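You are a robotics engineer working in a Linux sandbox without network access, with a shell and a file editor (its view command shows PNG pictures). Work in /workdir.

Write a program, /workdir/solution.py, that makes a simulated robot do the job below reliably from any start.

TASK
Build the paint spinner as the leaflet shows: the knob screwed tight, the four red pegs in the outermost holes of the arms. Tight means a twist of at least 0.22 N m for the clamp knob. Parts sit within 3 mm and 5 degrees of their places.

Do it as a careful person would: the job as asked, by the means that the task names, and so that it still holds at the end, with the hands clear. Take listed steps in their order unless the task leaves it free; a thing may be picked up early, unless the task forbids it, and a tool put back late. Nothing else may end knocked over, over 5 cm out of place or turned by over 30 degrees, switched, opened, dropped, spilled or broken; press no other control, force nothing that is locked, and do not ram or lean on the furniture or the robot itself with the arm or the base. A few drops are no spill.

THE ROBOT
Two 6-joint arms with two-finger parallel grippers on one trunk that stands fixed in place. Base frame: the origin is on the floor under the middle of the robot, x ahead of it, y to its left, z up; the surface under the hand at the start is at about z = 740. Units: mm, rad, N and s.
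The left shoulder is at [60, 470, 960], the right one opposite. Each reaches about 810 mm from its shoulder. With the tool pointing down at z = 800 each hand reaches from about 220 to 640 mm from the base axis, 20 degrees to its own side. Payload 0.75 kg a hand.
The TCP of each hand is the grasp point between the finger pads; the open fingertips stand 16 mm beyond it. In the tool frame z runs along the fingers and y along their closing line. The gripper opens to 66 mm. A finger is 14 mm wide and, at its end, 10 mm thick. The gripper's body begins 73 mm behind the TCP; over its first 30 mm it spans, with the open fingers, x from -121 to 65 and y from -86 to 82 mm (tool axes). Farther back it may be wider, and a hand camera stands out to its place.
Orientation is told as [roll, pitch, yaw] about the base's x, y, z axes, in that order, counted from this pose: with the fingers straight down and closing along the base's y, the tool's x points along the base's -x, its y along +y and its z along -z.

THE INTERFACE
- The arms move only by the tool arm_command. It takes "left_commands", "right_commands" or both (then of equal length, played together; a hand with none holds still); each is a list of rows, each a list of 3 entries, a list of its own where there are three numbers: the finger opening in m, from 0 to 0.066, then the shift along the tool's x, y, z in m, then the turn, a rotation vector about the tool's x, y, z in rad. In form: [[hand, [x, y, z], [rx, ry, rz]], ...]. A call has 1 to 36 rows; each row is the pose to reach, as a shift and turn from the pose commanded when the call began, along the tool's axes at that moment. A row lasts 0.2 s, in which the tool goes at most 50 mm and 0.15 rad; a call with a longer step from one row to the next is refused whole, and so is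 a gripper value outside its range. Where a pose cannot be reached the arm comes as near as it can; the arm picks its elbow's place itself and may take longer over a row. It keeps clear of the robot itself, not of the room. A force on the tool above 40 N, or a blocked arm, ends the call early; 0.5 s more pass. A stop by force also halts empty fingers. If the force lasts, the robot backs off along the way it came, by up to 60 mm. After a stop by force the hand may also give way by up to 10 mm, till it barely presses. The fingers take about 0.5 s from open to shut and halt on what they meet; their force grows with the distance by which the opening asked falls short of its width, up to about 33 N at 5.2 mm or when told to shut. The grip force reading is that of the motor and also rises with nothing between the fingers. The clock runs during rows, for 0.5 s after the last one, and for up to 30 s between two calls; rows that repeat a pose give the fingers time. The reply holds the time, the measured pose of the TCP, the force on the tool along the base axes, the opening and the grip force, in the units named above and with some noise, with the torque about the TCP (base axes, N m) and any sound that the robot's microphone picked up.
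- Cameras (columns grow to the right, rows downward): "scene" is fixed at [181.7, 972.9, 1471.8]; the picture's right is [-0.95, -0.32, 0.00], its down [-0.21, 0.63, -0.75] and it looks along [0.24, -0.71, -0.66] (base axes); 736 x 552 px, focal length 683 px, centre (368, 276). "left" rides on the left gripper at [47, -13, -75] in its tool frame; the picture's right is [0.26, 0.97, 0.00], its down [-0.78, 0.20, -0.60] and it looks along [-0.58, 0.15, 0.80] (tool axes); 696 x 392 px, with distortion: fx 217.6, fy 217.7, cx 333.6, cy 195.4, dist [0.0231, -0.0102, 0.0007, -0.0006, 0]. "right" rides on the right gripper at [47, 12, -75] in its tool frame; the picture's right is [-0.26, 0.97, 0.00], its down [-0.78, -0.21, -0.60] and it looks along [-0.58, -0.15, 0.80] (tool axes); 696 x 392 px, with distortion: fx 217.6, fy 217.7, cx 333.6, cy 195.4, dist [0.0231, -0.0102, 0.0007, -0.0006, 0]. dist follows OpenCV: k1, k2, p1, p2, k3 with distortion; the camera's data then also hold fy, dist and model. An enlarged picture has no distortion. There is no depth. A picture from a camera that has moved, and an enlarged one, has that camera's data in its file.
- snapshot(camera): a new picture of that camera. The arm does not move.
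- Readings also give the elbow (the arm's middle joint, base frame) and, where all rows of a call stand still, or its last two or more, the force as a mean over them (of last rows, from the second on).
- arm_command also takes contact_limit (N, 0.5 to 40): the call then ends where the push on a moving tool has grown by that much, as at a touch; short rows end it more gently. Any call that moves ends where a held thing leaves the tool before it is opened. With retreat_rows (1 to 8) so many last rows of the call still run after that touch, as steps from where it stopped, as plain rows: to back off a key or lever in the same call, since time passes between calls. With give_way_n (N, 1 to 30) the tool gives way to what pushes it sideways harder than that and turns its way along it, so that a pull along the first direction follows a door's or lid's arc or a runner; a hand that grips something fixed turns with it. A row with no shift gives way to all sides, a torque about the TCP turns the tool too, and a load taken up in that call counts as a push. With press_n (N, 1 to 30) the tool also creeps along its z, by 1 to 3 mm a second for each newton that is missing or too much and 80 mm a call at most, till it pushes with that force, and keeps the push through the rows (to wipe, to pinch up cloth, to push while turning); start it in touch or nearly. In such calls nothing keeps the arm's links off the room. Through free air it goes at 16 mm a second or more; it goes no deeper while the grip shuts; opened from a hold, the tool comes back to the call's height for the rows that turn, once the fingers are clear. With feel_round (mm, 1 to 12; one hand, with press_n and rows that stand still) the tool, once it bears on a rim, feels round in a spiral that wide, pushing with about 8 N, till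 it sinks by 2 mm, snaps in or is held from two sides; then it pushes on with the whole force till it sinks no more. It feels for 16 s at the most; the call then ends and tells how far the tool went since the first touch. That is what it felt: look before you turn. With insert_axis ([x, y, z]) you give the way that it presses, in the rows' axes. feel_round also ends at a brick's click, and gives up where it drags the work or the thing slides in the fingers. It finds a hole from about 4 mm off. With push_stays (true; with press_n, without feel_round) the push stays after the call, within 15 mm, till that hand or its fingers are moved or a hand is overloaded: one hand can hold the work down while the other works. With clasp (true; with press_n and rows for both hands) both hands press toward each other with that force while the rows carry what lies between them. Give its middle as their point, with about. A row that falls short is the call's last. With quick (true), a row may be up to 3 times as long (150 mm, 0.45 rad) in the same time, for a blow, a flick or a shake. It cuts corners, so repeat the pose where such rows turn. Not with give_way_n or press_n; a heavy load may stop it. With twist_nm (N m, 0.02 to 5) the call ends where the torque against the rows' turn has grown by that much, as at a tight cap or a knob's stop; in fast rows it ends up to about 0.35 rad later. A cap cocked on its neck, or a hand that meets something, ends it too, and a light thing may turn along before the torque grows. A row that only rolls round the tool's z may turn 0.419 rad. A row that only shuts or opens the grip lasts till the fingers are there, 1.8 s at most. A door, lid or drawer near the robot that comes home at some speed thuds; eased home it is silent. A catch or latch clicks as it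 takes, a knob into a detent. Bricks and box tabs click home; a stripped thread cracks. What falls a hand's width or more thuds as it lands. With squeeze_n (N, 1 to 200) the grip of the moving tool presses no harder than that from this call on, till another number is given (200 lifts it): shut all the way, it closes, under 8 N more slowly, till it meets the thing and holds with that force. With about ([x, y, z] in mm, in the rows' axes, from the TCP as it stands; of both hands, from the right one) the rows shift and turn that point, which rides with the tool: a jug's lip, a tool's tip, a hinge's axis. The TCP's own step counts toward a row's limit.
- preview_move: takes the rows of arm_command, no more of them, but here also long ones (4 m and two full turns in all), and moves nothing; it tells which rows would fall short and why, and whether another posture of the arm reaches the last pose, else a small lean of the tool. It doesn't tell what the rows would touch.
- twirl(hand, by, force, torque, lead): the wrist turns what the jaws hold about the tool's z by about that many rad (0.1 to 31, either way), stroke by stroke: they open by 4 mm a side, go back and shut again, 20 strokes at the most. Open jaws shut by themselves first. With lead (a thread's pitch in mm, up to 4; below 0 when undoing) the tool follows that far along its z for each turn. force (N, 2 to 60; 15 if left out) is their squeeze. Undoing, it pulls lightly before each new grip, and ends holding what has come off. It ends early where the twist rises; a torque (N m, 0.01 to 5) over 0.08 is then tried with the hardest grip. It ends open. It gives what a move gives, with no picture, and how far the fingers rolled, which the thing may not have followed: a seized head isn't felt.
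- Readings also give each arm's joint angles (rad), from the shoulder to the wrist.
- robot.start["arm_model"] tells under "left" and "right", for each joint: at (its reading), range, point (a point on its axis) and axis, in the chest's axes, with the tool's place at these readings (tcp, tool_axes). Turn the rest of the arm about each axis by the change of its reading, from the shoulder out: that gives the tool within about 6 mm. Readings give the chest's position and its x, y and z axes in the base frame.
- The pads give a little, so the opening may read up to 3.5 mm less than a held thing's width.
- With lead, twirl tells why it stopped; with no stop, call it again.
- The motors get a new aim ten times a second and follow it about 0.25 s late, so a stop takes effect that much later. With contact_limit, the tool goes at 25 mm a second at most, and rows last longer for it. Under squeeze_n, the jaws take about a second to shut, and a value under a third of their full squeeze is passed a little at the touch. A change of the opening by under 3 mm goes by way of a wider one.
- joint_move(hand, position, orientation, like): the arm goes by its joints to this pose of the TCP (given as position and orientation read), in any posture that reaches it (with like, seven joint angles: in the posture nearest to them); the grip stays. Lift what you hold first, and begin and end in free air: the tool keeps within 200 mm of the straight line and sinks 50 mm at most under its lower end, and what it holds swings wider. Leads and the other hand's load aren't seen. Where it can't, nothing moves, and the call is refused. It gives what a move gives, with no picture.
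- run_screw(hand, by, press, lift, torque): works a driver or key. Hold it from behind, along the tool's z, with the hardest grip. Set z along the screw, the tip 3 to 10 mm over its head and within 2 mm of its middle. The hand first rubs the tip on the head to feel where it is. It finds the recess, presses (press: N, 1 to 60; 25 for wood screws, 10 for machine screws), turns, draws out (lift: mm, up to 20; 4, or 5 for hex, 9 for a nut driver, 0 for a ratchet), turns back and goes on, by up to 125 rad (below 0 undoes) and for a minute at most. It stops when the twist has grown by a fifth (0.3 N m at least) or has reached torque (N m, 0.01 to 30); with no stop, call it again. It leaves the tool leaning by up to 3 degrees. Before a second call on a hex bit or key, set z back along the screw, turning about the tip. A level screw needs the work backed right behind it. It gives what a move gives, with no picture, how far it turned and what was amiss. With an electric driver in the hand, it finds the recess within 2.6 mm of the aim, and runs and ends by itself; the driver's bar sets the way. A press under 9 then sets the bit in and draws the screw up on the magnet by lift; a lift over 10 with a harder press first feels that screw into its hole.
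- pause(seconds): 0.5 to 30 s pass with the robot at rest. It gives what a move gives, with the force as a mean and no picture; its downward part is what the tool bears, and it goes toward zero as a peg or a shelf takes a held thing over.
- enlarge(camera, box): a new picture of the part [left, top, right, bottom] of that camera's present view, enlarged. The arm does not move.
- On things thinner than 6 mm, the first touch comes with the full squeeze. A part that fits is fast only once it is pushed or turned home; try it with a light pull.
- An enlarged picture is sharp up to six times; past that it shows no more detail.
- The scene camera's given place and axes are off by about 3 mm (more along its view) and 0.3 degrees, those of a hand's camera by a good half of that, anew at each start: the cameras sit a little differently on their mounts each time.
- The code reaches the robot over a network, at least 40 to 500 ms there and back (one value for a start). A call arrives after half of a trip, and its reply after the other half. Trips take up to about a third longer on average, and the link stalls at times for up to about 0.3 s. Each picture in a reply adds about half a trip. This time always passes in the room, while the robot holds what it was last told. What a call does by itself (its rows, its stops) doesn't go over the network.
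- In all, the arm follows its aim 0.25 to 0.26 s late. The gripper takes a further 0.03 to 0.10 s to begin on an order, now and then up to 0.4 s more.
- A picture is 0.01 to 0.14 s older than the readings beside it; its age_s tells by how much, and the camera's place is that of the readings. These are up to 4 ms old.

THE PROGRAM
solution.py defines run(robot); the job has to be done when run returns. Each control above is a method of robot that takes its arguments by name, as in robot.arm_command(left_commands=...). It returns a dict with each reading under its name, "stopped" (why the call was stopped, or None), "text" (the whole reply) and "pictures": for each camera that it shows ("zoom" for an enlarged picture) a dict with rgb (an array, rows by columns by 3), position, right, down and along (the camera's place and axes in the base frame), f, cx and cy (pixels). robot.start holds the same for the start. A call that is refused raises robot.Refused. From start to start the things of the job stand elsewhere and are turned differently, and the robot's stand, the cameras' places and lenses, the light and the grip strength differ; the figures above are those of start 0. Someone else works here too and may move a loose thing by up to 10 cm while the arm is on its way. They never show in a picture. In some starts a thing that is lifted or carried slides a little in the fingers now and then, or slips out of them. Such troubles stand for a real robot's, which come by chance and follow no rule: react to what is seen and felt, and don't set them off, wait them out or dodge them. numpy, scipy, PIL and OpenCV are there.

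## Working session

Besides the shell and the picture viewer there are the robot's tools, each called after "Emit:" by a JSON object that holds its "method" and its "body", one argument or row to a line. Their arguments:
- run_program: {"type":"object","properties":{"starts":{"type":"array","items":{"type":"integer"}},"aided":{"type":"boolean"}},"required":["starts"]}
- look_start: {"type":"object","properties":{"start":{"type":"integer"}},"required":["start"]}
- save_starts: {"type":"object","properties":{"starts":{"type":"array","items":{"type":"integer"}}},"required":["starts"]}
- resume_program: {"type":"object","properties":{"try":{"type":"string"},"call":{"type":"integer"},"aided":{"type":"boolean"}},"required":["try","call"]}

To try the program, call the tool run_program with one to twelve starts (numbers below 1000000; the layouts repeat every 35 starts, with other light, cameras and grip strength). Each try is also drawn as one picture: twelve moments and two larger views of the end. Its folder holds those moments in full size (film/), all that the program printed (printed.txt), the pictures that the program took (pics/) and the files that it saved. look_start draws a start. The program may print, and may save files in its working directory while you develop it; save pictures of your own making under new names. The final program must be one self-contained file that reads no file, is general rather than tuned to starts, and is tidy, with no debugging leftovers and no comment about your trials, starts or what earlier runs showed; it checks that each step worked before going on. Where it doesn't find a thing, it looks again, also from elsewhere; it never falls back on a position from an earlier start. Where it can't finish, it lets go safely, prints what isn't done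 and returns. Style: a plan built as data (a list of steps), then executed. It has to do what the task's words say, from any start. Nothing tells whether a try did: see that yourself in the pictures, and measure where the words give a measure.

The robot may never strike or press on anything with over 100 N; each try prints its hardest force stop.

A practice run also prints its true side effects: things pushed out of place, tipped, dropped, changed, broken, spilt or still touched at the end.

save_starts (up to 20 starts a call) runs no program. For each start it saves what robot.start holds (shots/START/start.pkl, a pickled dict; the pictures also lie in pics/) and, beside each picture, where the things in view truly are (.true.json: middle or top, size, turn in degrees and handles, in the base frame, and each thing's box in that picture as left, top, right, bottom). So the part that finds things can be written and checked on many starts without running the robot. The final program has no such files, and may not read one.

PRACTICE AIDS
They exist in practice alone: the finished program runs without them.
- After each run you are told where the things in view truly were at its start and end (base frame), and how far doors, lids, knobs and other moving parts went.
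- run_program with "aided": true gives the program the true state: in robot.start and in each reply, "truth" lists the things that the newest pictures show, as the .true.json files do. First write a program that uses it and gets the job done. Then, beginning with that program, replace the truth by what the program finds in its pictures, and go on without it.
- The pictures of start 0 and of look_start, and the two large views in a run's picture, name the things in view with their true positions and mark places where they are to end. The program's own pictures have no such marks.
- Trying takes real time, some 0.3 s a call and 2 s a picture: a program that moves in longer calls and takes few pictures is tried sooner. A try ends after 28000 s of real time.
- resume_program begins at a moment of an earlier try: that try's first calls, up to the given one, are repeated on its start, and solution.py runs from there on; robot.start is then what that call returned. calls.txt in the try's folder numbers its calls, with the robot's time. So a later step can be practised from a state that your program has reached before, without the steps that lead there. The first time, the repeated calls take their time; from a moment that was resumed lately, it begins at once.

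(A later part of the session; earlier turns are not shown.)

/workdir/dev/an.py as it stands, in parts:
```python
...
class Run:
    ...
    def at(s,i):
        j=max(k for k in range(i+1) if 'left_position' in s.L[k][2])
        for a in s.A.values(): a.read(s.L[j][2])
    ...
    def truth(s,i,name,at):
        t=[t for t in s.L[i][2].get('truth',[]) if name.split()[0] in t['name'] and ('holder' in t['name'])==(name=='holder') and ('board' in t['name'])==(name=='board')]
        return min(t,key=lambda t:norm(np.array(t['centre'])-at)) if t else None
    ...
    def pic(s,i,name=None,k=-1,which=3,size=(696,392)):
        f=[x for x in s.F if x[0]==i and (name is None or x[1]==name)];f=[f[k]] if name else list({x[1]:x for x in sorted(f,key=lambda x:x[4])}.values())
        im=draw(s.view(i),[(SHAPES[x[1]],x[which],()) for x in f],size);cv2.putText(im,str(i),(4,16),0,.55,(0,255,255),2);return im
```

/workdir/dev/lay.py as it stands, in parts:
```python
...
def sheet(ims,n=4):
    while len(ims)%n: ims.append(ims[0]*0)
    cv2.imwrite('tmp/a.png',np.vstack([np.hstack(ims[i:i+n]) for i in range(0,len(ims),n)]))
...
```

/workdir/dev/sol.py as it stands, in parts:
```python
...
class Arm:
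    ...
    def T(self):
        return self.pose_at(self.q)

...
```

Emit:
{"method": "run_program", "body": {
  "starts": [0,1,2,3,4,5],
  "aided": true
}}

```text
start 0: the program ran to its end; ended at 1117 s after 457 calls; force stops 0; side effects: none; picture: runs/027_start0/film.png
truly, at the start (base frame, mm): spinner foot middle [351.0, 153.0, 777.0], turned 6.0 degrees; splash bowl middle [455.0, 456.0, 788.0], turned 16.0 degrees; ball bearing middle [421.0, -148.0, 751.0], turned -161.0 degrees; spinner hub middle [310.0, -215.0, 772.0], turned 97.0 degrees; blue spinner arm middle [468.0, 30.0, 752.0], turned 175.0 degrees; orange spinner arm middle [495.0, -312.0, 752.0], turned -3.0 degrees; carrier peg middle [485.0, 169.0, 766.0], turned 154.0 degrees; carrier peg middle [590.0, -44.0, 766.0], turned -94.0 degrees; carrier peg middle [314.0, -14.0, 766.0], turned 11.0 degrees; carrier peg middle [610.0, 87.0, 766.0], turned -25.0 degrees; clamp knob middle [605.0, -177.0, 755.0], turned 69.0 degrees; spinner board middle [441.0, 133.0, 743.0], turned -91.0 degrees; peg holder middle [541.0, -159.0, 753.0], turned -91.0 degrees; spinner leaflet middle [747.0, 127.0, 873.0], turned -89.0 degrees
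truly, at the end (base frame, mm): spinner foot middle [332.0, 206.0, 777.0], turned 5.0 degrees; splash bowl middle [332.0, 206.0, 810.0], turned -20.0 degrees; ball bearing middle [332.0, 206.0, 787.0], turned -127.0 degrees; spinner hub middle [367.0, 169.0, 798.0], turned 146.0 degrees; orange spinner arm middle [495.0, -311.0, 752.0], turned -3.0 degrees; carrier peg middle [485.0, 169.0, 766.0], turned 154.0 degrees; carrier peg middle [590.0, -44.0, 766.0], turned -94.0 degrees; carrier peg middle [610.0, 87.0, 766.0], turned -25.0 degrees; clamp knob middle [605.0, -176.0, 755.0], turned 69.0 degrees; peg holder middle [541.0, -159.0, 753.0], turned -91.0 degrees; teal t-shirt middle [300.0, -695.0, 762.0]
put the bowl on the foot: the bowl was not where it had been
put the hub on the bearing: the hub is not seen in the fingers
put the hub on the bearing: the hub is nowhere to be seen
put the hub on the bearing: the hub is nowhere to be seen
put the hub on the bearing: the hub is nowhere to be seen
not done: put the hub on the bearing; lay the blue arm on the hub; lay the orange arm across it; set the knob on the stud; screw the knob tight; put a peg in an outermost hole of the blue arm; put a peg in an outermost hole of the blue arm; put a peg in an outermost hole of the orange arm; put a peg in an outermost hole of the orange arm; take the hands away

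start 1: the program ran to its end; ended at 1690 s after 915 calls; force stops 0; side effects: none; picture: runs/027_start1/film.png
truly, at the start (base frame, mm): spinner foot middle [544.0, 8.0, 777.0], turned -71.0 degrees; splash bowl middle [443.0, 351.0, 788.0], turned 139.0 degrees; ball bearing middle [292.0, 18.0, 751.0], turned -176.0 degrees; spinner hub middle [283.0, -53.0, 772.0], turned 151.0 degrees; blue spinner arm middle [404.0, -86.0, 752.0], turned 88.0 degrees; orange spinner arm middle [487.0, -312.0, 752.0], turned -102.0 degrees; carrier peg middle [281.0, -231.0, 766.0], turned -34.0 degrees; carrier peg middle [370.0, -290.0, 766.0], turned 91.0 degrees; carrier peg middle [621.0, -313.0, 766.0], turned -45.0 degrees; carrier peg middle [563.0, -332.0, 766.0], turned 46.0 degrees; clamp knob middle [683.0, -190.0, 749.0], turned 27.0 degrees; spinner board middle [448.0, 95.0, 743.0], turned -90.0 degrees; peg holder middle [553.0, -195.0, 753.0], turned -90.0 degrees; spinner leaflet middle [745.0, 95.0, 873.0], turned -90.0 degrees
truly, at the end (base frame, mm): splash bowl middle [480.0, 166.0, 810.0], turned 113.0 degrees; spinner hub middle [480.0, 165.0, 812.0], turned 2.0 degrees; blue spinner arm middle [480.0, 165.0, 822.0], turned 2.0 degrees; orange spinner arm middle [480.0, 165.0, 822.0], turned 93.0 degrees; carrier peg middle [281.0, -231.0, 766.0], turned -34.0 degrees; carrier peg middle [370.0, -290.0, 766.0], turned 91.0 degrees; carrier peg middle [621.0, -313.0, 766.0], turned -45.0 degrees; carrier peg middle [563.0, -332.0, 766.0], turned 46.0 degrees; clamp knob middle [480.0, 165.0, 837.0], turned -65.0 degrees; spinner board middle [448.0, 95.0, 743.0], turned -90.0 degrees; peg holder middle [553.0,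 -195.0, 753.0], turned -90.0 degrees; spinner leaflet middle [745.0, 95.0, 873.0], turned -90.0 degrees
lay the orange arm across it: the orange arm does not go on
lay the orange arm across it: the orange arm does not go on
screw the knob tight: the knob does not get tight
screw the knob tight: the knob does not get tight
screw the knob tight: the knob does not get tight
screw the knob tight: the knob does not get tight
not done: screw the knob tight; put a peg in an outermost hole of the blue arm; put a peg in an outermost hole of the blue arm; put a peg in an outermost hole of the orange arm; put a peg in an outermost hole of the orange arm; take the hands away

start 2: the program ran to its end; ended at 1347 s after 655 calls; force stops 0; side effects: sp arm1 is still touched; picture: runs/027_start2/film.png
truly, at the start (base frame, mm): spinner foot middle [461.0, 156.0, 777.0], turned -143.0 degrees; splash bowl middle [404.0, 420.0, 788.0], turned -174.0 degrees; ball bearing middle [580.0, 24.0, 751.0], turned -77.0 degrees; spinner hub middle [323.0, -84.0, 772.0], turned 146.0 degrees; blue spinner arm middle [418.0, -145.0, 752.0], turned -90.0 degrees; orange spinner arm middle [428.0, -314.0, 751.0], turned -10.0 degrees; carrier peg middle [359.0, -214.0, 766.0], turned -136.0 degrees; carrier peg middle [345.0, 72.0, 766.0], turned 126.0 degrees; carrier peg middle [484.0, -33.0, 766.0], turned 62.0 degrees; carrier peg middle [272.0, -211.0, 766.0], turned -98.0 degrees; clamp knob middle [468.0, -214.0, 755.0], turned -102.0 degrees; spinner board middle [448.0, 145.0, 743.0], turned -90.0 degrees; peg holder middle [553.0, -145.0, 753.0], turned -90.0 degrees
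truly, at the end (base frame, mm): spinner foot middle [452.0, 183.0, 777.0], turned -147.0 degrees; splash bowl middle [452.0, 183.0, 810.0], turned 128.0 degrees; spinner hub middle [452.0, 182.0, 812.0], turned 179.0 degrees; blue spinner arm middle [452.0, 182.0, 822.0], turned 0.0 degrees; orange spinner arm middle [454.0, 183.0, 860.0], turned 89.0 degrees; carrier peg middle [359.0, -214.0, 766.0], turned -136.0 degrees; carrier peg middle [345.0, 72.0, 766.0], turned 126.0 degrees; carrier peg middle [484.0, -33.0, 766.0], turned 62.0 degrees; carrier peg middle [272.0, -211.0, 766.0], turned -98.0 degrees; spinner board middle [448.0, 145.0, 743.0], turned -90.0 degrees; spinner leaflet middle [744.0, 119.0, 873.0], turned -89.0 degrees; teal t-shirt middle [300.0, -695.0, 762.0]; peg holder middle [553.0, -145.0, 753.0], turned -90.0 degrees
stand the foot within reach: the foot is not where it should be
put the bowl on the foot: the bowl does not go on
lay the orange arm across it: the orange arm does not go on
lay the orange arm across it: the orange arm does not go on
lay the orange arm across it: the orange arm does not go on
lay the orange arm across it: the orange arm does not go on
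not done: lay the orange arm across it; set the knob on the stud; screw the knob tight; put a peg in an outermost hole of the blue arm; put a peg in an outermost hole of the blue arm; put a peg in an outermost hole of the orange arm; put a peg in an outermost hole of the orange arm; take the hands away

start 3: the program ran to its end; ended at 923 s after 520 calls; force stops 2, the hardest at 40 N; side effects: sp arm1 is still touched; picture: runs/027_start3/film.png
truly, at the start (base frame, mm): spinner foot middle [541.0, 237.0, 777.0], turned 113.0 degrees; splash bowl middle [402.0, 515.0, 788.0], turned 125.0 degrees; ball bearing middle [404.0, -311.0, 745.0], turned 8.0 degrees; spinner hub middle [320.0, -112.0, 772.0], turned 20.0 degrees; blue spinner arm middle [425.0, -33.0, 752.0], turned 96.0 degrees; orange spinner arm middle [473.0, -95.0, 752.0], turned -90.0 degrees; carrier peg middle [518.0, 45.0, 766.0], turned 61.0 degrees; carrier peg middle [622.0, -5.0, 766.0], turned 135.0 degrees; carrier peg middle [614.0, -166.0, 766.0], turned 35.0 degrees; carrier peg middle [559.0, 122.0, 766.0], turned -143.0 degrees; clamp knob middle [359.0, 12.0, 755.0], turned -85.0 degrees; peg holder middle [553.0, -95.0, 753.0], turned -90.0 degrees; spinner board middle [448.0, 195.0, 743.0], turned -90.0 degrees
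truly, at the end (base frame, mm): splash bowl middle [393.0, 237.0, 810.0], turned 82.0 degrees; spinner hub middle [393.0, 236.0, 812.0], turned 59.0 degrees; blue spinner arm middle [394.0, 236.0, 822.0], turned 148.0 degrees; orange spinner arm middle [396.0, 232.0, 870.0], turned 58.0 degrees; carrier peg middle [518.0, 45.0, 766.0], turned 61.0 degrees; carrier peg middle [622.0, -5.0, 766.0], turned 135.0 degrees; carrier peg middle [614.0, -166.0, 766.0], turned 35.0 degrees; carrier peg middle [559.0, 122.0, 766.0], turned -143.0 degrees; clamp knob middle [359.0, 12.0, 755.0], turned -85.0 degrees; spinner board middle [448.0, 195.0, 743.0], turned -90.0 degrees; teal t-shirt middle [300.0, -645.0, 762.0]; spinner leaflet middle [745.0, 195.0, 873.0], turned -90.0 degrees; peg holder middle [553.0, -95.0, 753.0], turned -90.0 degrees
lay the orange arm across it: the orange arm does not go on
lay the orange arm across it: the orange arm does not go on
lay the orange arm across it: the orange arm does not go on
lay the orange arm across it: the orange arm does not go on
not done: lay the orange arm across it; set the knob on the stud; screw the knob tight; put a peg in an outermost hole of the blue arm; put a peg in an outermost hole of the blue arm; put a peg in an outermost hole of the orange arm; put a peg in an outermost hole of the orange arm; take the hands away

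start 4: the program ran to its end; ended at 1346 s after 719 calls; force stops 0; side effects: none; picture: runs/027_start4/film.png
truly, at the start (base frame, mm): spinner foot middle [413.0, 181.0, 777.0], turned -153.0 degrees; splash bowl middle [426.0, 462.0, 788.0], turned 74.0 degrees; ball bearing middle [305.0, 2.0, 751.0], turned -169.0 degrees; spinner hub middle [312.0, -156.0, 772.0], turned 149.0 degrees; blue spinner arm middle [368.0, -145.0, 752.0], turned -90.0 degrees; orange spinner arm middle [423.0, -145.0, 752.0], turned -90.0 degrees; carrier peg middle [485.0, 68.0, 766.0], turned 117.0 degrees; carrier peg middle [351.0, 57.0, 766.0], turned -164.0 degrees; carrier peg middle [478.0, -21.0, 766.0], turned -7.0 degrees; carrier peg middle [274.0, -279.0, 766.0], turned 58.0 degrees; clamp knob middle [335.0, -299.0, 755.0], turned -23.0 degrees; spinner board middle [398.0, 145.0, 743.0], turned -90.0 degrees; spinner leaflet middle [695.0, 145.0, 873.0], turned -90.0 degrees; peg holder middle [503.0, -145.0, 753.0], turned -90.0 degrees
truly, at the end (base frame, mm): splash bowl middle [403.0, 200.0, 810.0], turned 48.0 degrees; spinner hub middle [404.0, 200.0, 812.0], turned 10.0 degrees; blue spinner arm middle [404.0, 200.0, 822.0], turned 101.0 degrees; orange spinner arm middle [404.0, 200.0, 822.0], turned -169.0 degrees; carrier peg middle [485.0, 68.0, 766.0], turned 117.0 degrees; carrier peg middle [351.0, 57.0, 766.0], turned -164.0 degrees; carrier peg middle [478.0, -21.0, 766.0], turned -7.0 degrees; carrier peg middle [274.0, -279.0, 766.0], turned 58.0 degrees; clamp knob middle [404.0, 200.0, 837.0], turned -173.0 degrees; spinner board middle [398.0, 145.0, 743.0], turned -90.0 degrees; peg holder middle [503.0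, -145.0, 753.0], turned -90.0 degrees; spinner leaflet middle [695.0, 145.0, 873.0], turned -90.0 degrees
screw the knob tight: the knob does not get tight
screw the knob tight: the knob does not get tight
screw the knob tight: the knob does not get tight
screw the knob tight: the knob does not get tight
not done: screw the knob tight; put a peg in an outermost hole of the blue arm; put a peg in an outermost hole of the blue arm; put a peg in an outermost hole of the orange arm; put a peg in an outermost hole of the orange arm; take the hands away

start 5: the program ran to its end; ended at 220 s after 111 calls; force stops 1, the hardest at 40 N; side effects: none; picture: runs/027_start5/film.png
truly, at the start (base frame, mm): spinner foot middle [458.0, 62.0, 777.0], turned -147.0 degrees; splash bowl middle [418.0, 450.0, 788.0], turned -7.0 degrees; ball bearing middle [362.0, 225.0, 751.0], turned 151.0 degrees; spinner hub middle [319.0, -106.0, 772.0], turned -165.0 degrees; blue spinner arm middle [286.0, -370.0, 751.0], turned 95.0 degrees; orange spinner arm middle [473.0, -195.0, 752.0], turned -90.0 degrees; carrier peg middle [414.0, -245.0, 766.0], turned 9.0 degrees; carrier peg middle [562.0, -64.0, 766.0], turned 158.0 degrees; carrier peg middle [327.0, 11.0, 766.0], turned 26.0 degrees; carrier peg middle [337.0, -292.0, 766.0], turned 60.0 degrees; clamp knob middle [501.0, -339.0, 755.0], turned -78.0 degrees; peg holder middle [553.0, -195.0, 753.0], turned -90.0 degrees; spinner board middle [448.0, 95.0, 743.0], turned -90.0 degrees
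truly, at the end (base frame, mm): spinner foot middle [496.0, 123.0, 777.0], turned -151.0 degrees; splash bowl middle [418.0, 450.0, 788.0], turned -7.0 degrees; ball bearing middle [362.0, 225.0, 751.0], turned 151.0 degrees; spinner hub middle [319.0, -106.0, 772.0], turned -165.0 degrees; blue spinner arm middle [286.0, -370.0, 751.0], turned 95.0 degrees; orange spinner arm middle [473.0, -195.0, 752.0], turned -90.0 degrees; carrier peg middle [414.0, -245.0, 766.0], turned 9.0 degrees; carrier peg middle [562.0, -64.0, 766.0], turned 158.0 degrees; carrier peg middle [327.0, 11.0, 766.0], turned 26.0 degrees; carrier peg middle [337.0, -292.0, 766.0], turned 60.0 degrees; spinner board middle [448.0, 95.0, 743.0], turned -90.0 degrees; spinner leaflet middle [749.0, 72.0, 873.0], turned -89.0 degrees; peg holder middle [553.0, -195.0, 753.0], turned -90.0 degrees; teal t-shirt middle [300.0, -745.0, 762.0]
stand the foot within reach: the foot is not where it should be
stand the foot within reach: the foot is not where it should be
stand the foot within reach: the foot is not where it should be
stand the foot within reach: the foot is not where it should be
not done: stand the foot within reach; put the bowl on the foot; put the bearing on the spindle; put the hub on the bearing; lay the blue arm on the hub; lay the orange arm across it; set the knob on the stud; screw the knob tight; put a peg in an outermost hole of the blue arm; put a peg in an outermost hole of the blue arm; put a peg in an outermost hole of the orange arm; put a peg in an outermost hole of the orange arm; take the hands away
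```

```bash
cd /workdir; for s in 0 1 2 3 4 5; do tail -1 runs/027_start$s/trace.txt; done; grep -v "fit " runs/027_start5/trace.txt | cut -c1-220
```

```text
 457 1117  END cpu 358 real 1887
 915 1690  END cpu 204 real 3918
 655 1347  END cpu 221 real 2542
 520  923  END cpu 209 real 1946
 719 1345  END cpu 186 real 3014
 111  220  END cpu 136 real 721
  36   78  survey cpu 124 board[442.  96. 746.] holder[ 549. -193.  746.] foot[452.  64. 747.] bowl[409. 452. 746.] blue arm[ 284. -370.  745.] orange arm[ 469. -194.  746.] hub[ 314. -106.  746.] knob[ 498. -337.  746.]
  36   78  make_room
  36   78   slide foot[452.  64. 747.]
  36   78    take foot[452.  64. 747.] l0/-0.00(0.0)@[452.  64.]
  54  137   TROUBLE the foot is not where it should be
  54  137  make_room
  54  137   slide foot[490. 124. 746.]
  54  137    take foot[490. 124. 746.] l0/-0.00(0.0)@[490. 124.]
  73  164   TROUBLE the foot is not where it should be
  73  164  make_room
  73  164   slide foot[490. 124. 746.]
  73  164    take foot[490. 124. 746.] l0/-0.00(0.0)@[490. 124.]
  91  190   TROUBLE the foot is not where it should be
  91  190  make_room
  91  190   slide foot[491. 123. 746.]
  91  190    take foot[491. 123. 746.] l0/-0.00(0.0)@[491. 123.]
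 111  220   TROUBLE the foot is not where it should be
 111  220  END cpu 136 real 721
```

```bash
cd /workdir && awk '$1<300' runs/027_start0/trace.txt | cut -c1-200 | awk '{k=$1" "$4; if($3=="fit"){ if(k==p) next; p=k}; print}' | sed -n 1,110p
```

```text
  36   69  survey cpu 131 board[442. 132. 745.] holder[ 542. -157.  746.] foot[352. 155. 747.] bowl[457. 457. 745.] blue arm[469.  32. 745.] orange arm[ 496. -310.  746.] hub[ 311. -212.  746.] knob[ 
  36   69  make_room
  36   69   slide foot[352. 155. 747.]
  36   69    take foot[352. 155. 747.] l0/-0.00(0.0)@[352. 155.]
  39  104       fit foot 0.78 d [-0.1 -0.3 -0.6] tilt 0.5 err[0.8 1.8 0.6] t0
  39  104       fit blue arm 0.98 d [ 0.6 -0.8 -0.6] tilt 0.4 err[ 1.6  0.8 -1.2] t0
  41  106       fit foot 0.77 d [ 0.  -0.4  0.6] tilt 0.3 err[1.  1.7 0.6] t0
  43  108       fit foot 0.80 d [ 0.  -0.   0.5] tilt 0.4 err[1.  1.7 0.5] t0
  52  122      fit foot 0.76 d [-0.2  0.5  0.5] tilt 0.2 err[0.6 1.3 0.5] t0
  52  122  fit_part bowl(0, 0, 22)
  52  122   take bowl[457. 457. 745.] l0/-0.00(0.0)@[457. 457.]
  57  129      fit bowl 0.09 d [-1.9 -8.7 -0.4] tilt 0.1 err[41.6 34.3 -0.4] t0
  57  129    find bowl[457. 457. 745.]
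  60  134       fit bowl 0.92 d [ 0.   0.  -0.5] tilt 0.2 err[ 1.5  1.  -0.5] t0
  60  134    TROUBLE the bowl was not where it had been
  60  134  fit_part bowl(0, 0, 22)
  60  134   take bowl[415. 415. 746.] l0/-0.00(0.0)@[415. 415.]
  65  141      fit bowl 0.98 d [-0.2  0.  -0. ] tilt 0.5 err[ 1.3  0.8 -0. ] t0
  67  143      fit bowl 0.96 d [0.3 0.1 0. ] tilt 0.5 err[1.5 0.9 0. ] t0
  75  154   seat bowl(0, 0, 22) l0/-0.00(0.0)@[333. 207.]
  77  160      fit collar 0.97 d [ 8.  -4.2 -0.2] tilt 2.0 err[ 0.7  0.9 -0.9] t1
  80  163      fit collar 0.97 d [ 0.1 -0.1 -0.1] tilt 0.2 err[ 0.1  0.8 -0.5] t1
  80  163      fit foot 0.81 d [0.  0.4 0.3] tilt 0.1 err[0.6 1.6 0.3] t0
  91  177    lower off [ 0.   0.7 -0.7] F [-1.   0.3  8.6] w 3.5
  92  177      fit collar 0.94 d [-0.5 -0.7  0.4] tilt 1.5 err[ 0.8  1.  -0.7] t1
  92  177      fit foot 0.70 d [-0.4 -2.3 -2. ] tilt 0.2 err[ 0.4 -0.6 -2. ] t0
  92  177    sits True [-0.2  1.7  2.4] tilt 1.4
  95  183    check_seated bowl[333. 207. 768.] bowl(0, 0, 22)
  96  183       fit foot 0.60 d [ 0.7  0.7 -1.1] tilt 0.2 err[ 0.9  0.  -1.1] t0
  96  183       fit bowl 0.95 d [-0.4  1.3  0.9] tilt 0.4 err[ 1.2  1.2 -0.2] t0
  96  183     sits True [-0.4  1.3  0.9] tilt 0.3
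  96  183  fit_part bearing(0, 0, 36)
  96  183   take bearing[ 422. -145.  746.] r0/-0.00(0.0)@[ 422. -145.]
 100  194      fit orange arm 0.97 d [ 1.2 -0.5 -0.9] tilt 0.2 err[ 2.3  0.6 -1.1] t0
 100  194      fit bearing 0.87 d [ 0.6 -0.4 -1.3] tilt 0.2 err[ 1.9  2.1 -1.9] t0
 102  196      fit bearing 0.99 d [ 0.6 -0.6 -0. ] tilt 0.2 err[ 1.9  1.9 -0.2] t0
 104  198      fit bearing 1.00 d [ 0.3  0.2 -1.6] tilt 0.1 err[ 2.2  2.1 -1.8] t0
 111  207   stand r0/-0.00(0.0)@[296. -83.]
 113  212      fit blue arm 1.00 d [ 1.3  0.9 -0.4] tilt 0.2 err[ 3.2  2.5 -1. ] t0
 115  215      fit bearing 0.99 d [-0.7 -1.1 -0.4] tilt 1.5 err[ 2.   2.5 -1.7] t0
 119  220    lower off [0.9 0.3 0.4] F [ 1.  -0.7 10.8] w 30.5
 123  224      fit bearing 1.00 d [-0.3  0.9 -2.5] tilt 0.3 err[ 2.4  2.2 -2.7] t0
 123  224   take bearing[296. -82. 743.] l0/0.15(0.6)@[296. -82.]
 127  237      fit blue arm 0.99 d [ 1.1  0.  -0.7] tilt 0.2 err[ 2.1  1.6 -1.2] t0
 127  237      fit bearing 0.93 d [-0.2 -1.3  0.8] tilt 0.4 err[ 2.2  0.9 -2. ] t0
 129  239      fit bearing 0.97 d [-0.  -1.5 -1.9] tilt 0.2 err[ 2.4  0.7 -2.1] t0
 131  241      fit bearing 0.95 d [-0.   0.1 -1.7] tilt 0.0 err[ 2.4  0.8 -1.9] t0
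 136  249   seat bearing(0, 0, 36) l0/0.15(0.6)@[333. 206.]
 139  258      fit spindle 0.78 d [-0.3  1.4 -1.2] tilt 0.1 err[ 0.6  1.4 -1.2] t0
 143  264      fit bearing 0.98 d [0.3 0.7 0.9] tilt 1.1 err[ 1.8  0.8 -1.3] t0
 143  264      fit spindle 0.87 d [ 0.6 -0.2 -0.4] tilt 0.2 err[ 1.2  1.2 -0.4] t0
 155  279    lower off [ 0.6 -0.3  0.1] F [-0.5  1.2 10.1] w 30.8
 156  279      fit bearing 0.99 d [ 0.7 -0.4 -1. ] tilt 0.2 err[ 2.   0.4 -1.9] t0
 156  279      fit spindle 0.82 d [-0.1 -0.  -0.5] tilt 0.0 err[ 1.2  1.2 -0.5] t0
 156  279    sits True [ 0.8 -0.8 -1.2] tilt 0.2
 159  286    check_seated bearing[334. 206. 781.] bearing(0, 0, 36)
 160  286       fit spindle 0.86 d [-0.7  0.1 -0.1] tilt 0.1 err[ 0.5  1.2 -0.1] t0
 160  286       fit bearing 0.89 d [ 0.1 -0.2 -0.1] tilt 1.0 err[ 0.6  1.  -0.3] t0
 160  286     sits True [ 0.1 -0.2 -0.1] tilt 1.1
 160  286  fit_part hub(0, 0, 40)
 160  286   take hub[ 311. -212.  746.] r0/-0.00(0.0)@[ 311. -212.]
 164  296      fit orange arm 0.91 d [ 0.9 -0.1 -0.1] tilt 0.4 err[ 2.   1.  -0.4] t0
 164  296      fit hub 0.70 d [ 0.7 -0.6 -0.9] tilt 0.3 err[ 1.6  2.1 -1.4] t0
 166  298      fit hub 0.79 d [ 0.9 -0.8 -1.2] tilt 0.4 err[ 1.5  2.  -1.2] t0
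 168  301      fit hub 0.71 d [ 0.2  0.2 -1. ] tilt 0.2 err[ 1.9  2.2 -1. ] t0
 174  310   stand r0/-0.00(0.0)@[ 295. -105.]
 176  314      fit blue arm 0.97 d [ 1.1  1.  -0.3] tilt 0.3 err[ 2.   2.6 -0.9] t0
 178  317      fit hub 0.81 d [-0.6 -1.3  1.2] tilt 0.9 err[ 1.9  2.4 -1.3] t1
 183  323    lower off [1.9 1.  1.1] F [-0.5 -2.3  7.5] w 47.6
 187  328      fit hub 0.79 d [-0.6  0.6 -0.6] tilt 0.3 err[ 1.8  2.  -0.6] t0
 187  328   take hub[ 297. -103.  745.] l0/0.30(0.4)@[ 297. -103.]
 191  341      fit blue arm 0.98 d [ 1.4 -0.  -0.8] tilt 0.2 err[ 2.3  1.6 -1.3] t0
 191  341      fit hub 0.67 d [-0.3 -1.6 -0.4] tilt 0.5 err[ 1.5  0.6 -1. ] t0
 193  343      fit hub 0.74 d [ 0.1 -1.4 -0.7] tilt 0.3 err[ 1.9  0.7 -0.7] t0
 195  345      fit hub 0.71 d [ 0.4 -0.4 -0.9] tilt 0.1 err[ 2.4  0.3 -0.9] t0
 201  355   seat hub(0, 0, 40) l0/0.30(0.4)@[333. 207.]
 204  364      fit spindle 0.84 d [ 0.2  0.5 -0.1] tilt 0.0 err[ 0.7  1.7 -0.1] t0
 207  369      fit hub 0.29 d [-2.5  4.2 -0.1] tilt 0.7 err[-12.1  16.2  16.4] t40
 207  369    TROUBLE the hub is not seen in the fingers
 208  373  find hub[333. 207. 821.]
 211  377     fit hub 0.00 d [0. 0. 0.] tilt 0.0 err[ 52.8 -88.2 -26. ] t0
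 214  384     fit hub 0.00 d [0. 0. 0.] tilt 7.1 err[-133.2  -83.7  -29.2] t0
 217  391     fit hub 0.29 d [-2.8  2.2  0.7] tilt 0.0 err[-16.9 -58.4 -25.3] t0
 220  398     fit hub 0.33 d [ 0.7 -1.7  0.7] tilt 0.1 err[ 63.1  17.1 -25.3] t0
 223  412     fit hub 0.21 d [4.3 1.4 0.2] tilt 0.1 err[-26.3 105.7 -25.8] t0
 226  421     fit hub 0.21 d [-3.5 -0.1  0.8] tilt 0.2 err[ 62.   17.2 -25.2] t0
 230  435     fit hub 0.13 d [-3.5 -7.7 -0. ] tilt 0.2 err[-166.2 -126.8  -32. ] t0
 234  452     fit hub 0.19 d [-1.6 -2.5  1. ] tilt 0.3 err[ 237.8 -115.8  -25. ] t0
 238  466     fit hub 0.16 d [ 4.9 -1.4 -0.4] tilt 8.0 err[  5.8 432.  -29.1] t0
 241  473     fit hub 0.23 d [ 1.4 -2.6 -0.5] tilt 0.2 err[306.7 -67.7 -32.5] t0
 244  480     fit hub 0.24 d [-2.3 -4.2  0.5] tilt 0.1 err[283.6 194.7 -31.5] t0
 247  486     fit hub 0.10 d [ 2.4  4.3 -0.9] tilt 2.9 err[-26.8 436.8 -29.4] t0
 251  500     fit hub 0.23 d [ 1.2  2.5 -0.7] tilt 6.3 err[ 274.3 -275.6  -29.5] t0
 255  515     fit hub 0.21 d [-1.8  7.6 -2.7] tilt 9.1 err[117.4 439.7 -31.4] t0
 259  529     fit hub 0.06 d [0.1 6.8 1.1] tilt 13.8 err[ -33.  -491.8  -27.1] t0
 262  536     fit hub 0.08 d [-1.6 -6.9  0.1] tilt 8.8 err[ -33.  -507.7  -28.2] t0
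 266  549     fit hub 0.16 d [ 2.6 -0.7 -0.6] tilt 0.1 err[ 90.4 448.7 -32.6] t0
 269  555     fit hub 0.13 d [ 2.8  0.5 -0.6] tilt 0.2 err[168.7 446.8 -32.6] t0
 273  569     fit hub 0.23 d [-0.6  0.8 -1.2] tilt 7.5 err[ 276.3 -310.1  -30.3] t0
 277  585     fit hub 0.18 d [-3.4 -3.6  0.5] tilt 0.2 err[384.4 613.9 -31.5] t0
 281  597     fit hub 0.08 d [-0.4  1.5  0.3] tilt 0.0 err[ -80.5 -513.6  -31.7] t0
 284  604     fit hub 0.07 d [ 2.8  1.2 -0. ] tilt 0.0 err[ -30.8 -699.9  -32. ] t0
 287  611     fit hub 0.16 d [ 3.5  0.9 -0.4] tilt 0.3 err[ 124.5 -644.8  -32.4] t0
 287  611   TROUBLE the hub is nowhere to be seen
 287  611  fit_part hub(0, 0, 40)
 287  611   take hub[333. 207. 821.] l0/-0.00(0.0)@[333. 207.]
 291  624      fit hub 0.36 d [ 1.4  2.8 -0.8] tilt 0.7 err[-32.7  41.   48.2] t0
 293  627      fit hub 0.31 d [-0.9  1.8 -1. ] tilt 0.5 err[-34.9  39.9  48. ] t0
 293  627    find hub[333. 207. 821.]
 296  631       fit hub 0.00 d [0. 0. 0.] tilt 0.0 err[ 55.8 -86.7 -26. ] t0
```

```bash
cd /workdir; cat > tmp/t.py <<'E'
import sys;sys.path.insert(0,'dev')
from an import *
r=Run('027_start0')
for i in range(195,212):
    n,k,rep=r.L[i];t=r.truth(i,'hub',np.zeros(3));r.at(i)
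    print(i,n,len(k.get('left_commands',[])),rep.get('time_s'),r.A['left'].T[:3,3],rep.get('left_opening'),rep.get('left_grasp_force'),rep.get('left_contact_force'),rep.get('stopped'),t and (t['centre'],t['tilt']),[l for l in rep['text'].split('\n') if 'sound' in l or 'hear' in l])
sheet([r.pic(i) for i in (195,204,207,220)],2)
E
python3 tmp/t.py
```

```text
195 enlarge 0 None [ 297.5 -104.5  798. ] None None None None ([295.0, -105.0, 772.0], 0) []
196 arm_command 3 347.7 [ 297.5 -104.4  785.4] 66.1 0.0 [-0.9, 2.0, 2.4] None ([295.0, -105.0, 772.0], 0) []
197 arm_command 6 349.5 [ 298.  -105.8  777.7] 66.1 0.1 [0.1, -0.3, 2.1] None ([295.0, -105.0, 772.0], 0) []
198 arm_command 2 350.5 [ 297.9 -102.4  776.7] 66.1 0.0 [-3.4, 7.0, 0.5] None ([295.0, -105.0, 772.0], 0) []
199 arm_command 2 351.6 [ 298.1 -103.   776.8] 66.1 0.1 [-0.7, 4.0, 1.0] None ([295.0, -105.0, 772.0], 0) []
200 arm_command 2 352.8 [ 297.7 -104.1  776.9] 46.5 33.1 [1.9, -3.8, 0.2] None ([296.0, -106.0, 773.0], 0) []
201 arm_command 7 355.4 [ 298.1 -106.6  798.8] 6.5 32.9 [1.1, -2.9, -0.2] None ([298.0, -111.0, 773.0], 0) []
202 arm_command 19 359.9 [321.1  24.1 899.3] 6.5 33.0 [2.9, -6.2, -2.2] None ([321.0, 20.0, 873.0], 1) []
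203 arm_command 18 364.1 [360.9 229.5 886.7] 6.9 33.3 [0.0, -1.0, 1.1] None ([371.0, 217.0, 865.0], 40) []
204 enlarge 0 None [360.9 229.5 886.7] None None None None ([371.0, 217.0, 865.0], 40) []
205 arm_command 7 366.6 [331.7 208.4 873. ] 6.9 33.1 [-0.1, 0.3, 0.6] None ([341.0, 196.0, 851.0], 40) []
206 arm_command 7 368.6 [332.6 207.3 853.2] 6.9 33.2 [0.4, -1.1, 1.6] None ([342.0, 195.0, 831.0], 40) []
207 enlarge 0 None [332.6 207.3 853.2] None None None None ([342.0, 195.0, 831.0], 40) []
208 arm_command 2 372.9 [332.7 207.3 853. ] 66.1 0.0 [0.4, -0.2, 0.6] None ([367.0, 169.0, 798.0], 0) []
209 arm_command 12 376.0 [361.2 189.9 924.3] 66.1 0.1 [-5.7, 4.1, -0.6] None ([367.0, 169.0, 798.0], 0) []
210 arm_command 2 377.0 [361.3 189.8 924.4] 66.1 0.1 [-5.0, 3.3, -1.4] None ([367.0, 169.0, 798.0], 0) []
211 snapshot 0 None [361.3 189.8 924.4] None None None None ([367.0, 169.0, 798.0], 0) []
```

View /workdir/tmp/a.png

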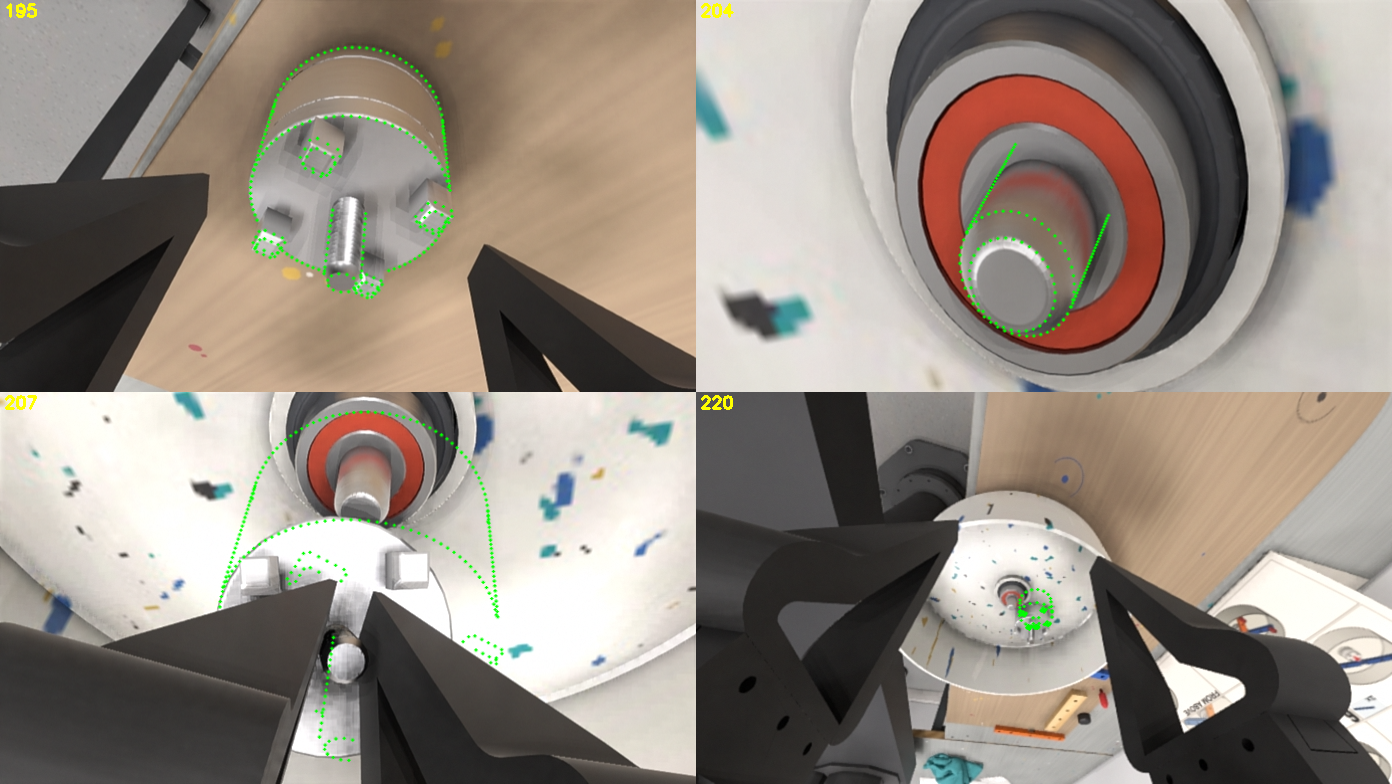

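```bash
cd /workdir && cat > dev/tr.sh <<'E'
#!/bin/bash
# tr.sh RUN a b : trace lines with call numbers a..b, repeated fits folded
awk -v a=$2 -v b=$3 '$1>=a && $1<=b' /workdir/runs/$1/trace.txt | cut -c1-170 | awk '{k=$1" "$4; if($3=="fit"){ if(k==p) next; p=k}; $2=""; print}' | sed 's/\[ /[/g'
E
chmod +x dev/tr.sh; for s in 1 2 3 4; do echo == $s; grep -E "lower|sits|seat |TROUBLE" runs/027_start$s/trace.txt | grep -v check_ | awk '{$2="";print}' | sed 's/\[ /[/g' | paste -sd'|' | sed 's/| *[0-9]* *sits/ sits/g; s/|/\n/g' | cut -c1-150| grep -E "sits|seat|TROU"; done
```

```text
== 1
95  seat bowl(0, 0, 22) l0/-0.00(0.0)@[482. 164.]
110  lower off [0.2 0.1 0.5] F [-5.4 2.9 5.5] w 2.9 sits True [0.4 1.4 2.4] tilt 0.9 sits True [-0.3 -0.3 0.6] tilt 0.4
129  seat bearing(0, 0, 36) l0/-0.00(0.5)@[482. 165.]
148  lower off [0.3 0.2 0.5] F [-1.4 2.5 5.5] w 30.0 sits True [-0.1 -0.1 0.6] tilt 0.9 sits True [-0.4 -0.1 0.3] tilt 1.1
167  seat hub(0, 0, 40) l0/-0.00(0.0)@[482. 165.]
188  lower off [-0.1 0.1 -0.8] F [-0.3 0.4 6.2] w 47.5 sits True [-0.7 -0.3 -0.6] tilt 0.5 sits True [-0.1 -0.1 -1. ] tilt 0.5
208  seat blue arm(0, 0, 30) l-30/0.30(0.4)@[482. 165.]
225  lower off [0.7 -0.4 -0.4] F [0.2 -0.5 4.3] w 19.2 sits True [0.1 -0. -0.3] tilt 0.8 sits True [0.5 0.1 -0.4] tilt 1.1
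268  seat orange arm(0, 0, 0) l-30/0.15(0.5)@[483. 164.]
282  lower off [0.7 -1.8 16.9] F [-1.7 0. 10.7] w 18.9 sits False [0.5 2.6 17.3] tilt 1.4
297  lower off [-0.2 0.1 11.8] F [-0.6 1. 10.8] w 18.9 sits False [0.6 -0.2 12.4] tilt 0.2
312  lower off [0.6 -1.6 16.8] F [-1.9 0.3 8.3] w 18.9 sits False [0.2 2.1 17.2] tilt 0.4
314  TROUBLE the orange arm does not go on
341  seat orange arm(0, 0, 0) l-30/0.15(0.5)@[482. 163.]
356  lower off [1.3 -0.2 6.5] F [-5.8 4.6 6.6] w 18.8 sits False [-0.8 -1.3 8.3] tilt 1.2
371  lower off [2.2 -1. 20.7] F [-0.5 0.7 1.6] w 18.8 sits False [-1.9 1.7 20.9] tilt 1.0
388  lower off [1. 0.1 5.9] F [-0.7 3.1 10.9] w 18.8 sits False [-0.6 -0.2 6.7] tilt 0.8
390  TROUBLE the orange arm does not go on
417  seat orange arm(0, 0, 0) l-30/0.15(0.5)@[482. 163.]
434  lower off [0.8 0.3 6.5] F [1.8 3.4 12.7] w 18.8 sits False [-0.4 -0.3 7. ] tilt 1.2
455  lower off [1.3 0.1 0.2] F [2.3 1.4 11.4] w 18.8 sits True [-0. -0.4 0.6] tilt 0.6 sits True [-0.1 -0. -0.1] tilt 0.6
504  seat knob(0, 0, 19) l0/-0.00(0.0)@[482. 163.]
515  lower off [0.7 0.8 0.2] F [2.8 0.5 12.8] w 32.3 sits True [0.4 0.2 0.6] tilt 0.6 sits True [0.4 0.1 0.8] tilt 0.6
680  TROUBLE the knob does not get tight
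762  TROUBLE the knob does not get tight
839  TROUBLE the knob does not get tight
911  TROUBLE the knob does not get tight
== 2
54  TROUBLE the foot is not where it should be
83  seat bowl(0, 0, 22) l0/-0.00(0.0)@[455. 181.]
94  lower off [0.6 -0.4 11.6] F [0.8 -1.3 0.1] w 2.9 sits False [0.9 -0.1 11.6] tilt 0.2
108  lower off [1. -0.7 0.5] F [2.1 -0.2 5.1] w 2.9 sits False [0.9 1.5 2.9] tilt 1.7
120  lower off [0.6 -0.2 11.1] F [0.3 -0.2 0.7] w 2.9 sits False [1.1 1.9 13.1] tilt 1.3
122  TROUBLE the bowl does not go on
148  seat bowl(0, 0, 22) l0/-0.00(0.0)@[455. 181.]
164  lower off [0.6 0.1 -0.3] F [0.4 2.8 7.7] w 2.8 sits True [0.7 1.6 1.5] tilt 0.4 sits True [0.7 0.9 0.5] tilt 0.2
211  seat bearing(0, 0, 36) l0/-0.00(0.5)@[455. 180.]
232  lower off [-0. -0.2 -0.1] F [-1.9 1.1 9.2] w 30.3 sits True [1. -0.5 -1.3] tilt 0.2 sits True [-0.3 0.3 -0.1] tilt 0.8
252  seat hub(0, 0, 40) l0/0.15(0.1)@[455. 181.]
273  lower off [0.3 -0.4 0.3] F [-2.2 1.8 8.8] w 47.3 sits True [0.7 -0.2 0.2] tilt 0.3 sits True [0.5 -0.7 -0.1] tilt 0.5
321  seat blue arm(0, 0, 30) l30/-0.00(0.0)@[455. 181.]
341  lower off [0.8 -0.2 0.5] F [-1.4 2.1 9.4] w 19.0 sits True [0.3 -0.1 -0.9] tilt 0.3 sits True [-0.1 -0.1 0.2] tilt 1.2
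389  seat orange arm(0, 0, 0) l-30/0.15(0.5)@[455. 180.]
403  lower off [0.3 -0.5 15.7] F [-0.9 3.4 10.7] w 18.8 sits False [-0.8 0.4 16. ] tilt 0.7
417  lower off [0.8 -1.1 20.4] F [-0.3 0.5 8.6] w 18.9 sits False [-2.2 1. 20.6] tilt 0.7
432  lower off [1.2 -1. 21.8] F [1.7 0. 12.7] w 18.9 sits False [-2.7 2.8 15.8] tilt 1.3
434  TROUBLE the orange arm does not go on
460  seat orange arm(0, 0, 0) l-30/0.15(0.5)@[456. 180.]
474  lower off [0.3 0.3 15.7] F [-1.3 3.1 12.8] w 18.9 sits False [-0.6 -0.9 16.7] tilt 1.5
490  lower off [0.8 0.2 17.9] F [-1.1 2.5 6. ] w 18.9 sits False [-1.8 0.8 17.8] tilt 0.5
506  lower off [0.5 0.9 16.3] F [-2. 4.9 14.3] w 18.9 sits False [-0.7 -0.5 16.5] tilt 1.5
508  TROUBLE the orange arm does not go on
533  seat orange arm(0, 0, 0) l-30/0.15(0.5)@[457. 179.]
547  lower off [0.7 -0.2 12. ] F [-2.6 2.5 7.4] w 19.1 sits False [-1.3 -0.1 12.5] tilt 1.4
566  lower off [0.1 0. 6. ] F [-0.8 1.3 11.4] w 19.0 sits False [-1.1 -0.7 7.2] tilt 0.8
580  lower off [1.1 -0.8 17.5] F [2.4 -0.3 12.5] w 19.0 sits False [-2.1 1.7 17.7] tilt 0.9
582  TROUBLE the orange arm does not go on
608  seat orange arm(0, 0, 0) l-30/0.15(0.5)@[457. 179.]
620  lower off [0.4 -0.1 12.3] F [-1.3 0.9 10.1] w 18.9 sits False [-2.2 0.3 9.5] tilt 1.8
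633  lower off [1.7 -1.1 16.5] F [1. 0.3 10.7] w 18.9 sits False [-3. -0.1 17.5] tilt 0.4
653  lower off [-0.3 -0.1 6.7] F [-2.8 2.4 11. ] w 18.9 sits False [-0.7 -0.6 7.3] tilt 0.9
655  TROUBLE the orange arm does not go on
== 3
69  seat bowl(0, 0, 22) l0/-0.00(0.0)@[394. 241.]
85  lower off [0.7 -0.8 -1.1] F [0.1 0.8 3.2] w 3.0 sits True [0.3 1.4 1.7] tilt 0.4 sits True [0.2 0.4 0.5] tilt 0.4
134  seat bearing(0, 0, 36) l0/-0.00(0.5)@[394. 240.]
155  lower off [-0.3 0.2 -0.2] F [-3.9 2.3 7.2] w 30.7 sits True [0.6 -0.1 -0.4] tilt 1.0 sits True [0. 0.1 -0. ] tilt 1.6
173  seat hub(0, 0, 40) l0/0.30(0.4)@[394. 241.]
190  lower off [0.6 -0.2 -0.1] F [-1.6 1.4 10.8] w 47.6 sits True [1.2 -0. -0.2] tilt 0.2 sits True [0.8 -0. -0.2] tilt 0.5
209  seat blue arm(0, 0, 30) l-30/0.15(0.1)@[394. 241.]
226  lower off [0.4 -0.3 -1.4] F [0.1 -0.8 6.3] w 19.0 sits True [0. -1.5 -0.7] tilt 0.7 sits True [0.4 -0.8 -0.7] tilt 1.8
273  seat orange arm(0, 0, 0) l-30/-0.00(0.6)@[395. 241.]
287  lower off [0.8 -0.2 18.4] F [0.9 0.8 12.7] w 18.9 sits False [-1. -0.7 19.2] tilt 0.6
302  lower off [0. 0.4 18.1] F [-4.3 4.1 8.3] w 18.9 sits False [-2. -1. 18.8] tilt 0.8
317  lower off [0.1 1. 17.2] F [-0.8 0.6 8.8] w 18.9 sits False [-0.8 -2.2 17.9] tilt 0.5
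319  TROUBLE the orange arm does not go on
344  seat orange arm(0, 0, 0) l-30/0.15(0.6)@[394. 239.]
358  lower off [0.5 -0.8 17.4] F [1.4 0.1 9.9] w 18.8 sits False [-0.3 -0.3 18.6] tilt 0.7
371  lower off [0.4 -0.4 18.6] F [-1.1 1.5 10.9] w 18.8 sits False [-1.8 0. 18.7] tilt 0.8
384  lower off [1.7 -0.9 19.9] F [-0.8 0.8 1.9] w 18.8 sits False [-3.3 -0. 18.9] tilt 1.3
386  TROUBLE the orange arm does not go on
410  seat orange arm(0, 0, 0) l-30/0.15(0.6)@[395. 239.]
423  lower off [2. -1.6 18. ] F [2.8 -1.2 13.1] w 18.8 sits False [-3.2 0.4 19. ] tilt 1.5
438  lower off [0.2 0.4 18.1] F [-1.5 3.9 11.8] w 18.8 sits False [-0.9 -1. 17.9] tilt 0.9
451  lower off [-0. 0.6 17.8] F [-1.7 4.3 11.2] w 18.8 sits False [-0.9 -1.6 18.1] tilt 0.6
453  TROUBLE the orange arm does not go on
480  seat orange arm(0, 0, 0) l-30/0.15(0.6)@[394. 239.]
491  lower off [0.7 0.5 18. ] F [-1.3 3. 11.5] w 18.9 sits False [0.5 -1.5 18.8] tilt 1.1
503  lower off [1.2 0.1 18.8] F [-0.2 2.9 11.2] w 18.9 sits False [-2.3 -1. 18.8] tilt 1.0
518  lower off [1.4 -1. 18.5] F [0.2 0. 13.3] w 18.9 sits False [-3. 0.4 18.8] tilt 1.2
520  TROUBLE the orange arm does not go on
== 4
70  seat bowl(0, 0, 22) l0/-0.00(0.0)@[401. 200.]
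85  lower off [1.3 0.5 2. ] F [-1.2 4. 12.8] w 3.7 sits False [-0.4 2.1 3.6] tilt 1.1
101  lower off [0.8 0.4 0.1] F [-1.6 2.6 9.1] w 3.8 sits True [-0.2 0.2 -0.1] tilt 0.1 sits True [-0.2 1.6 1.2] tilt 0.6
119  seat bearing(0, 0, 36) l0/-0.00(0.5)@[401. 199.]
140  lower off [0.9 -0.1 -0.2] F [0.7 1.3 12.5] w 30.9 sits True [0.6 -0.6 -1. ] tilt 0.2 sits True [-0.4 -0. 0.2] tilt 1.2
160  seat hub(0, 0, 40) l0/0.45(0.8)@[401. 199.]
180  lower off [1.2 -0. -0.3] F [-2.1 1.8 8.6] w 47.4 sits True [0.7 -0.3 -0.3] tilt 0.4 sits True [0.7 -0.1 -0.3] tilt 0.5
200  seat blue arm(0, 0, 30) l-30/0.45(1.0)@[401. 199.]
218  lower off [0.7 -0.8 0.2] F [-0.6 2. 8.7] w 18.8 sits True [0. -0.3 0.1] tilt 0.7 sits True [0.1 -0.4 0.2] tilt 0.3
262  seat orange arm(0, 0, 0) l-30/0.15(0.5)@[401. 198.]
282  lower off [0.9 0.5 -0.4] F [-3.2 5.7 6.6] w 19.2 sits True [-0. 0.2 0.5] tilt 0.7 sits True [-0.2 0. 0.7] tilt 2.1
328  seat knob(0, 0, 19) l0/-0.00(0.0)@[401. 199.]
340  lower off [1.2 -0.7 1.5] F [-7. 8. 6.8] w 32.2 sits True [-0.4 -0.2 0.9] tilt 0.7 sits True [-0.2 -0.1 0.8] tilt 0.7
499  TROUBLE the knob does not get tight
572  TROUBLE the knob does not get tight
643  TROUBLE the knob does not get tight
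715  TROUBLE the knob does not get tight
```

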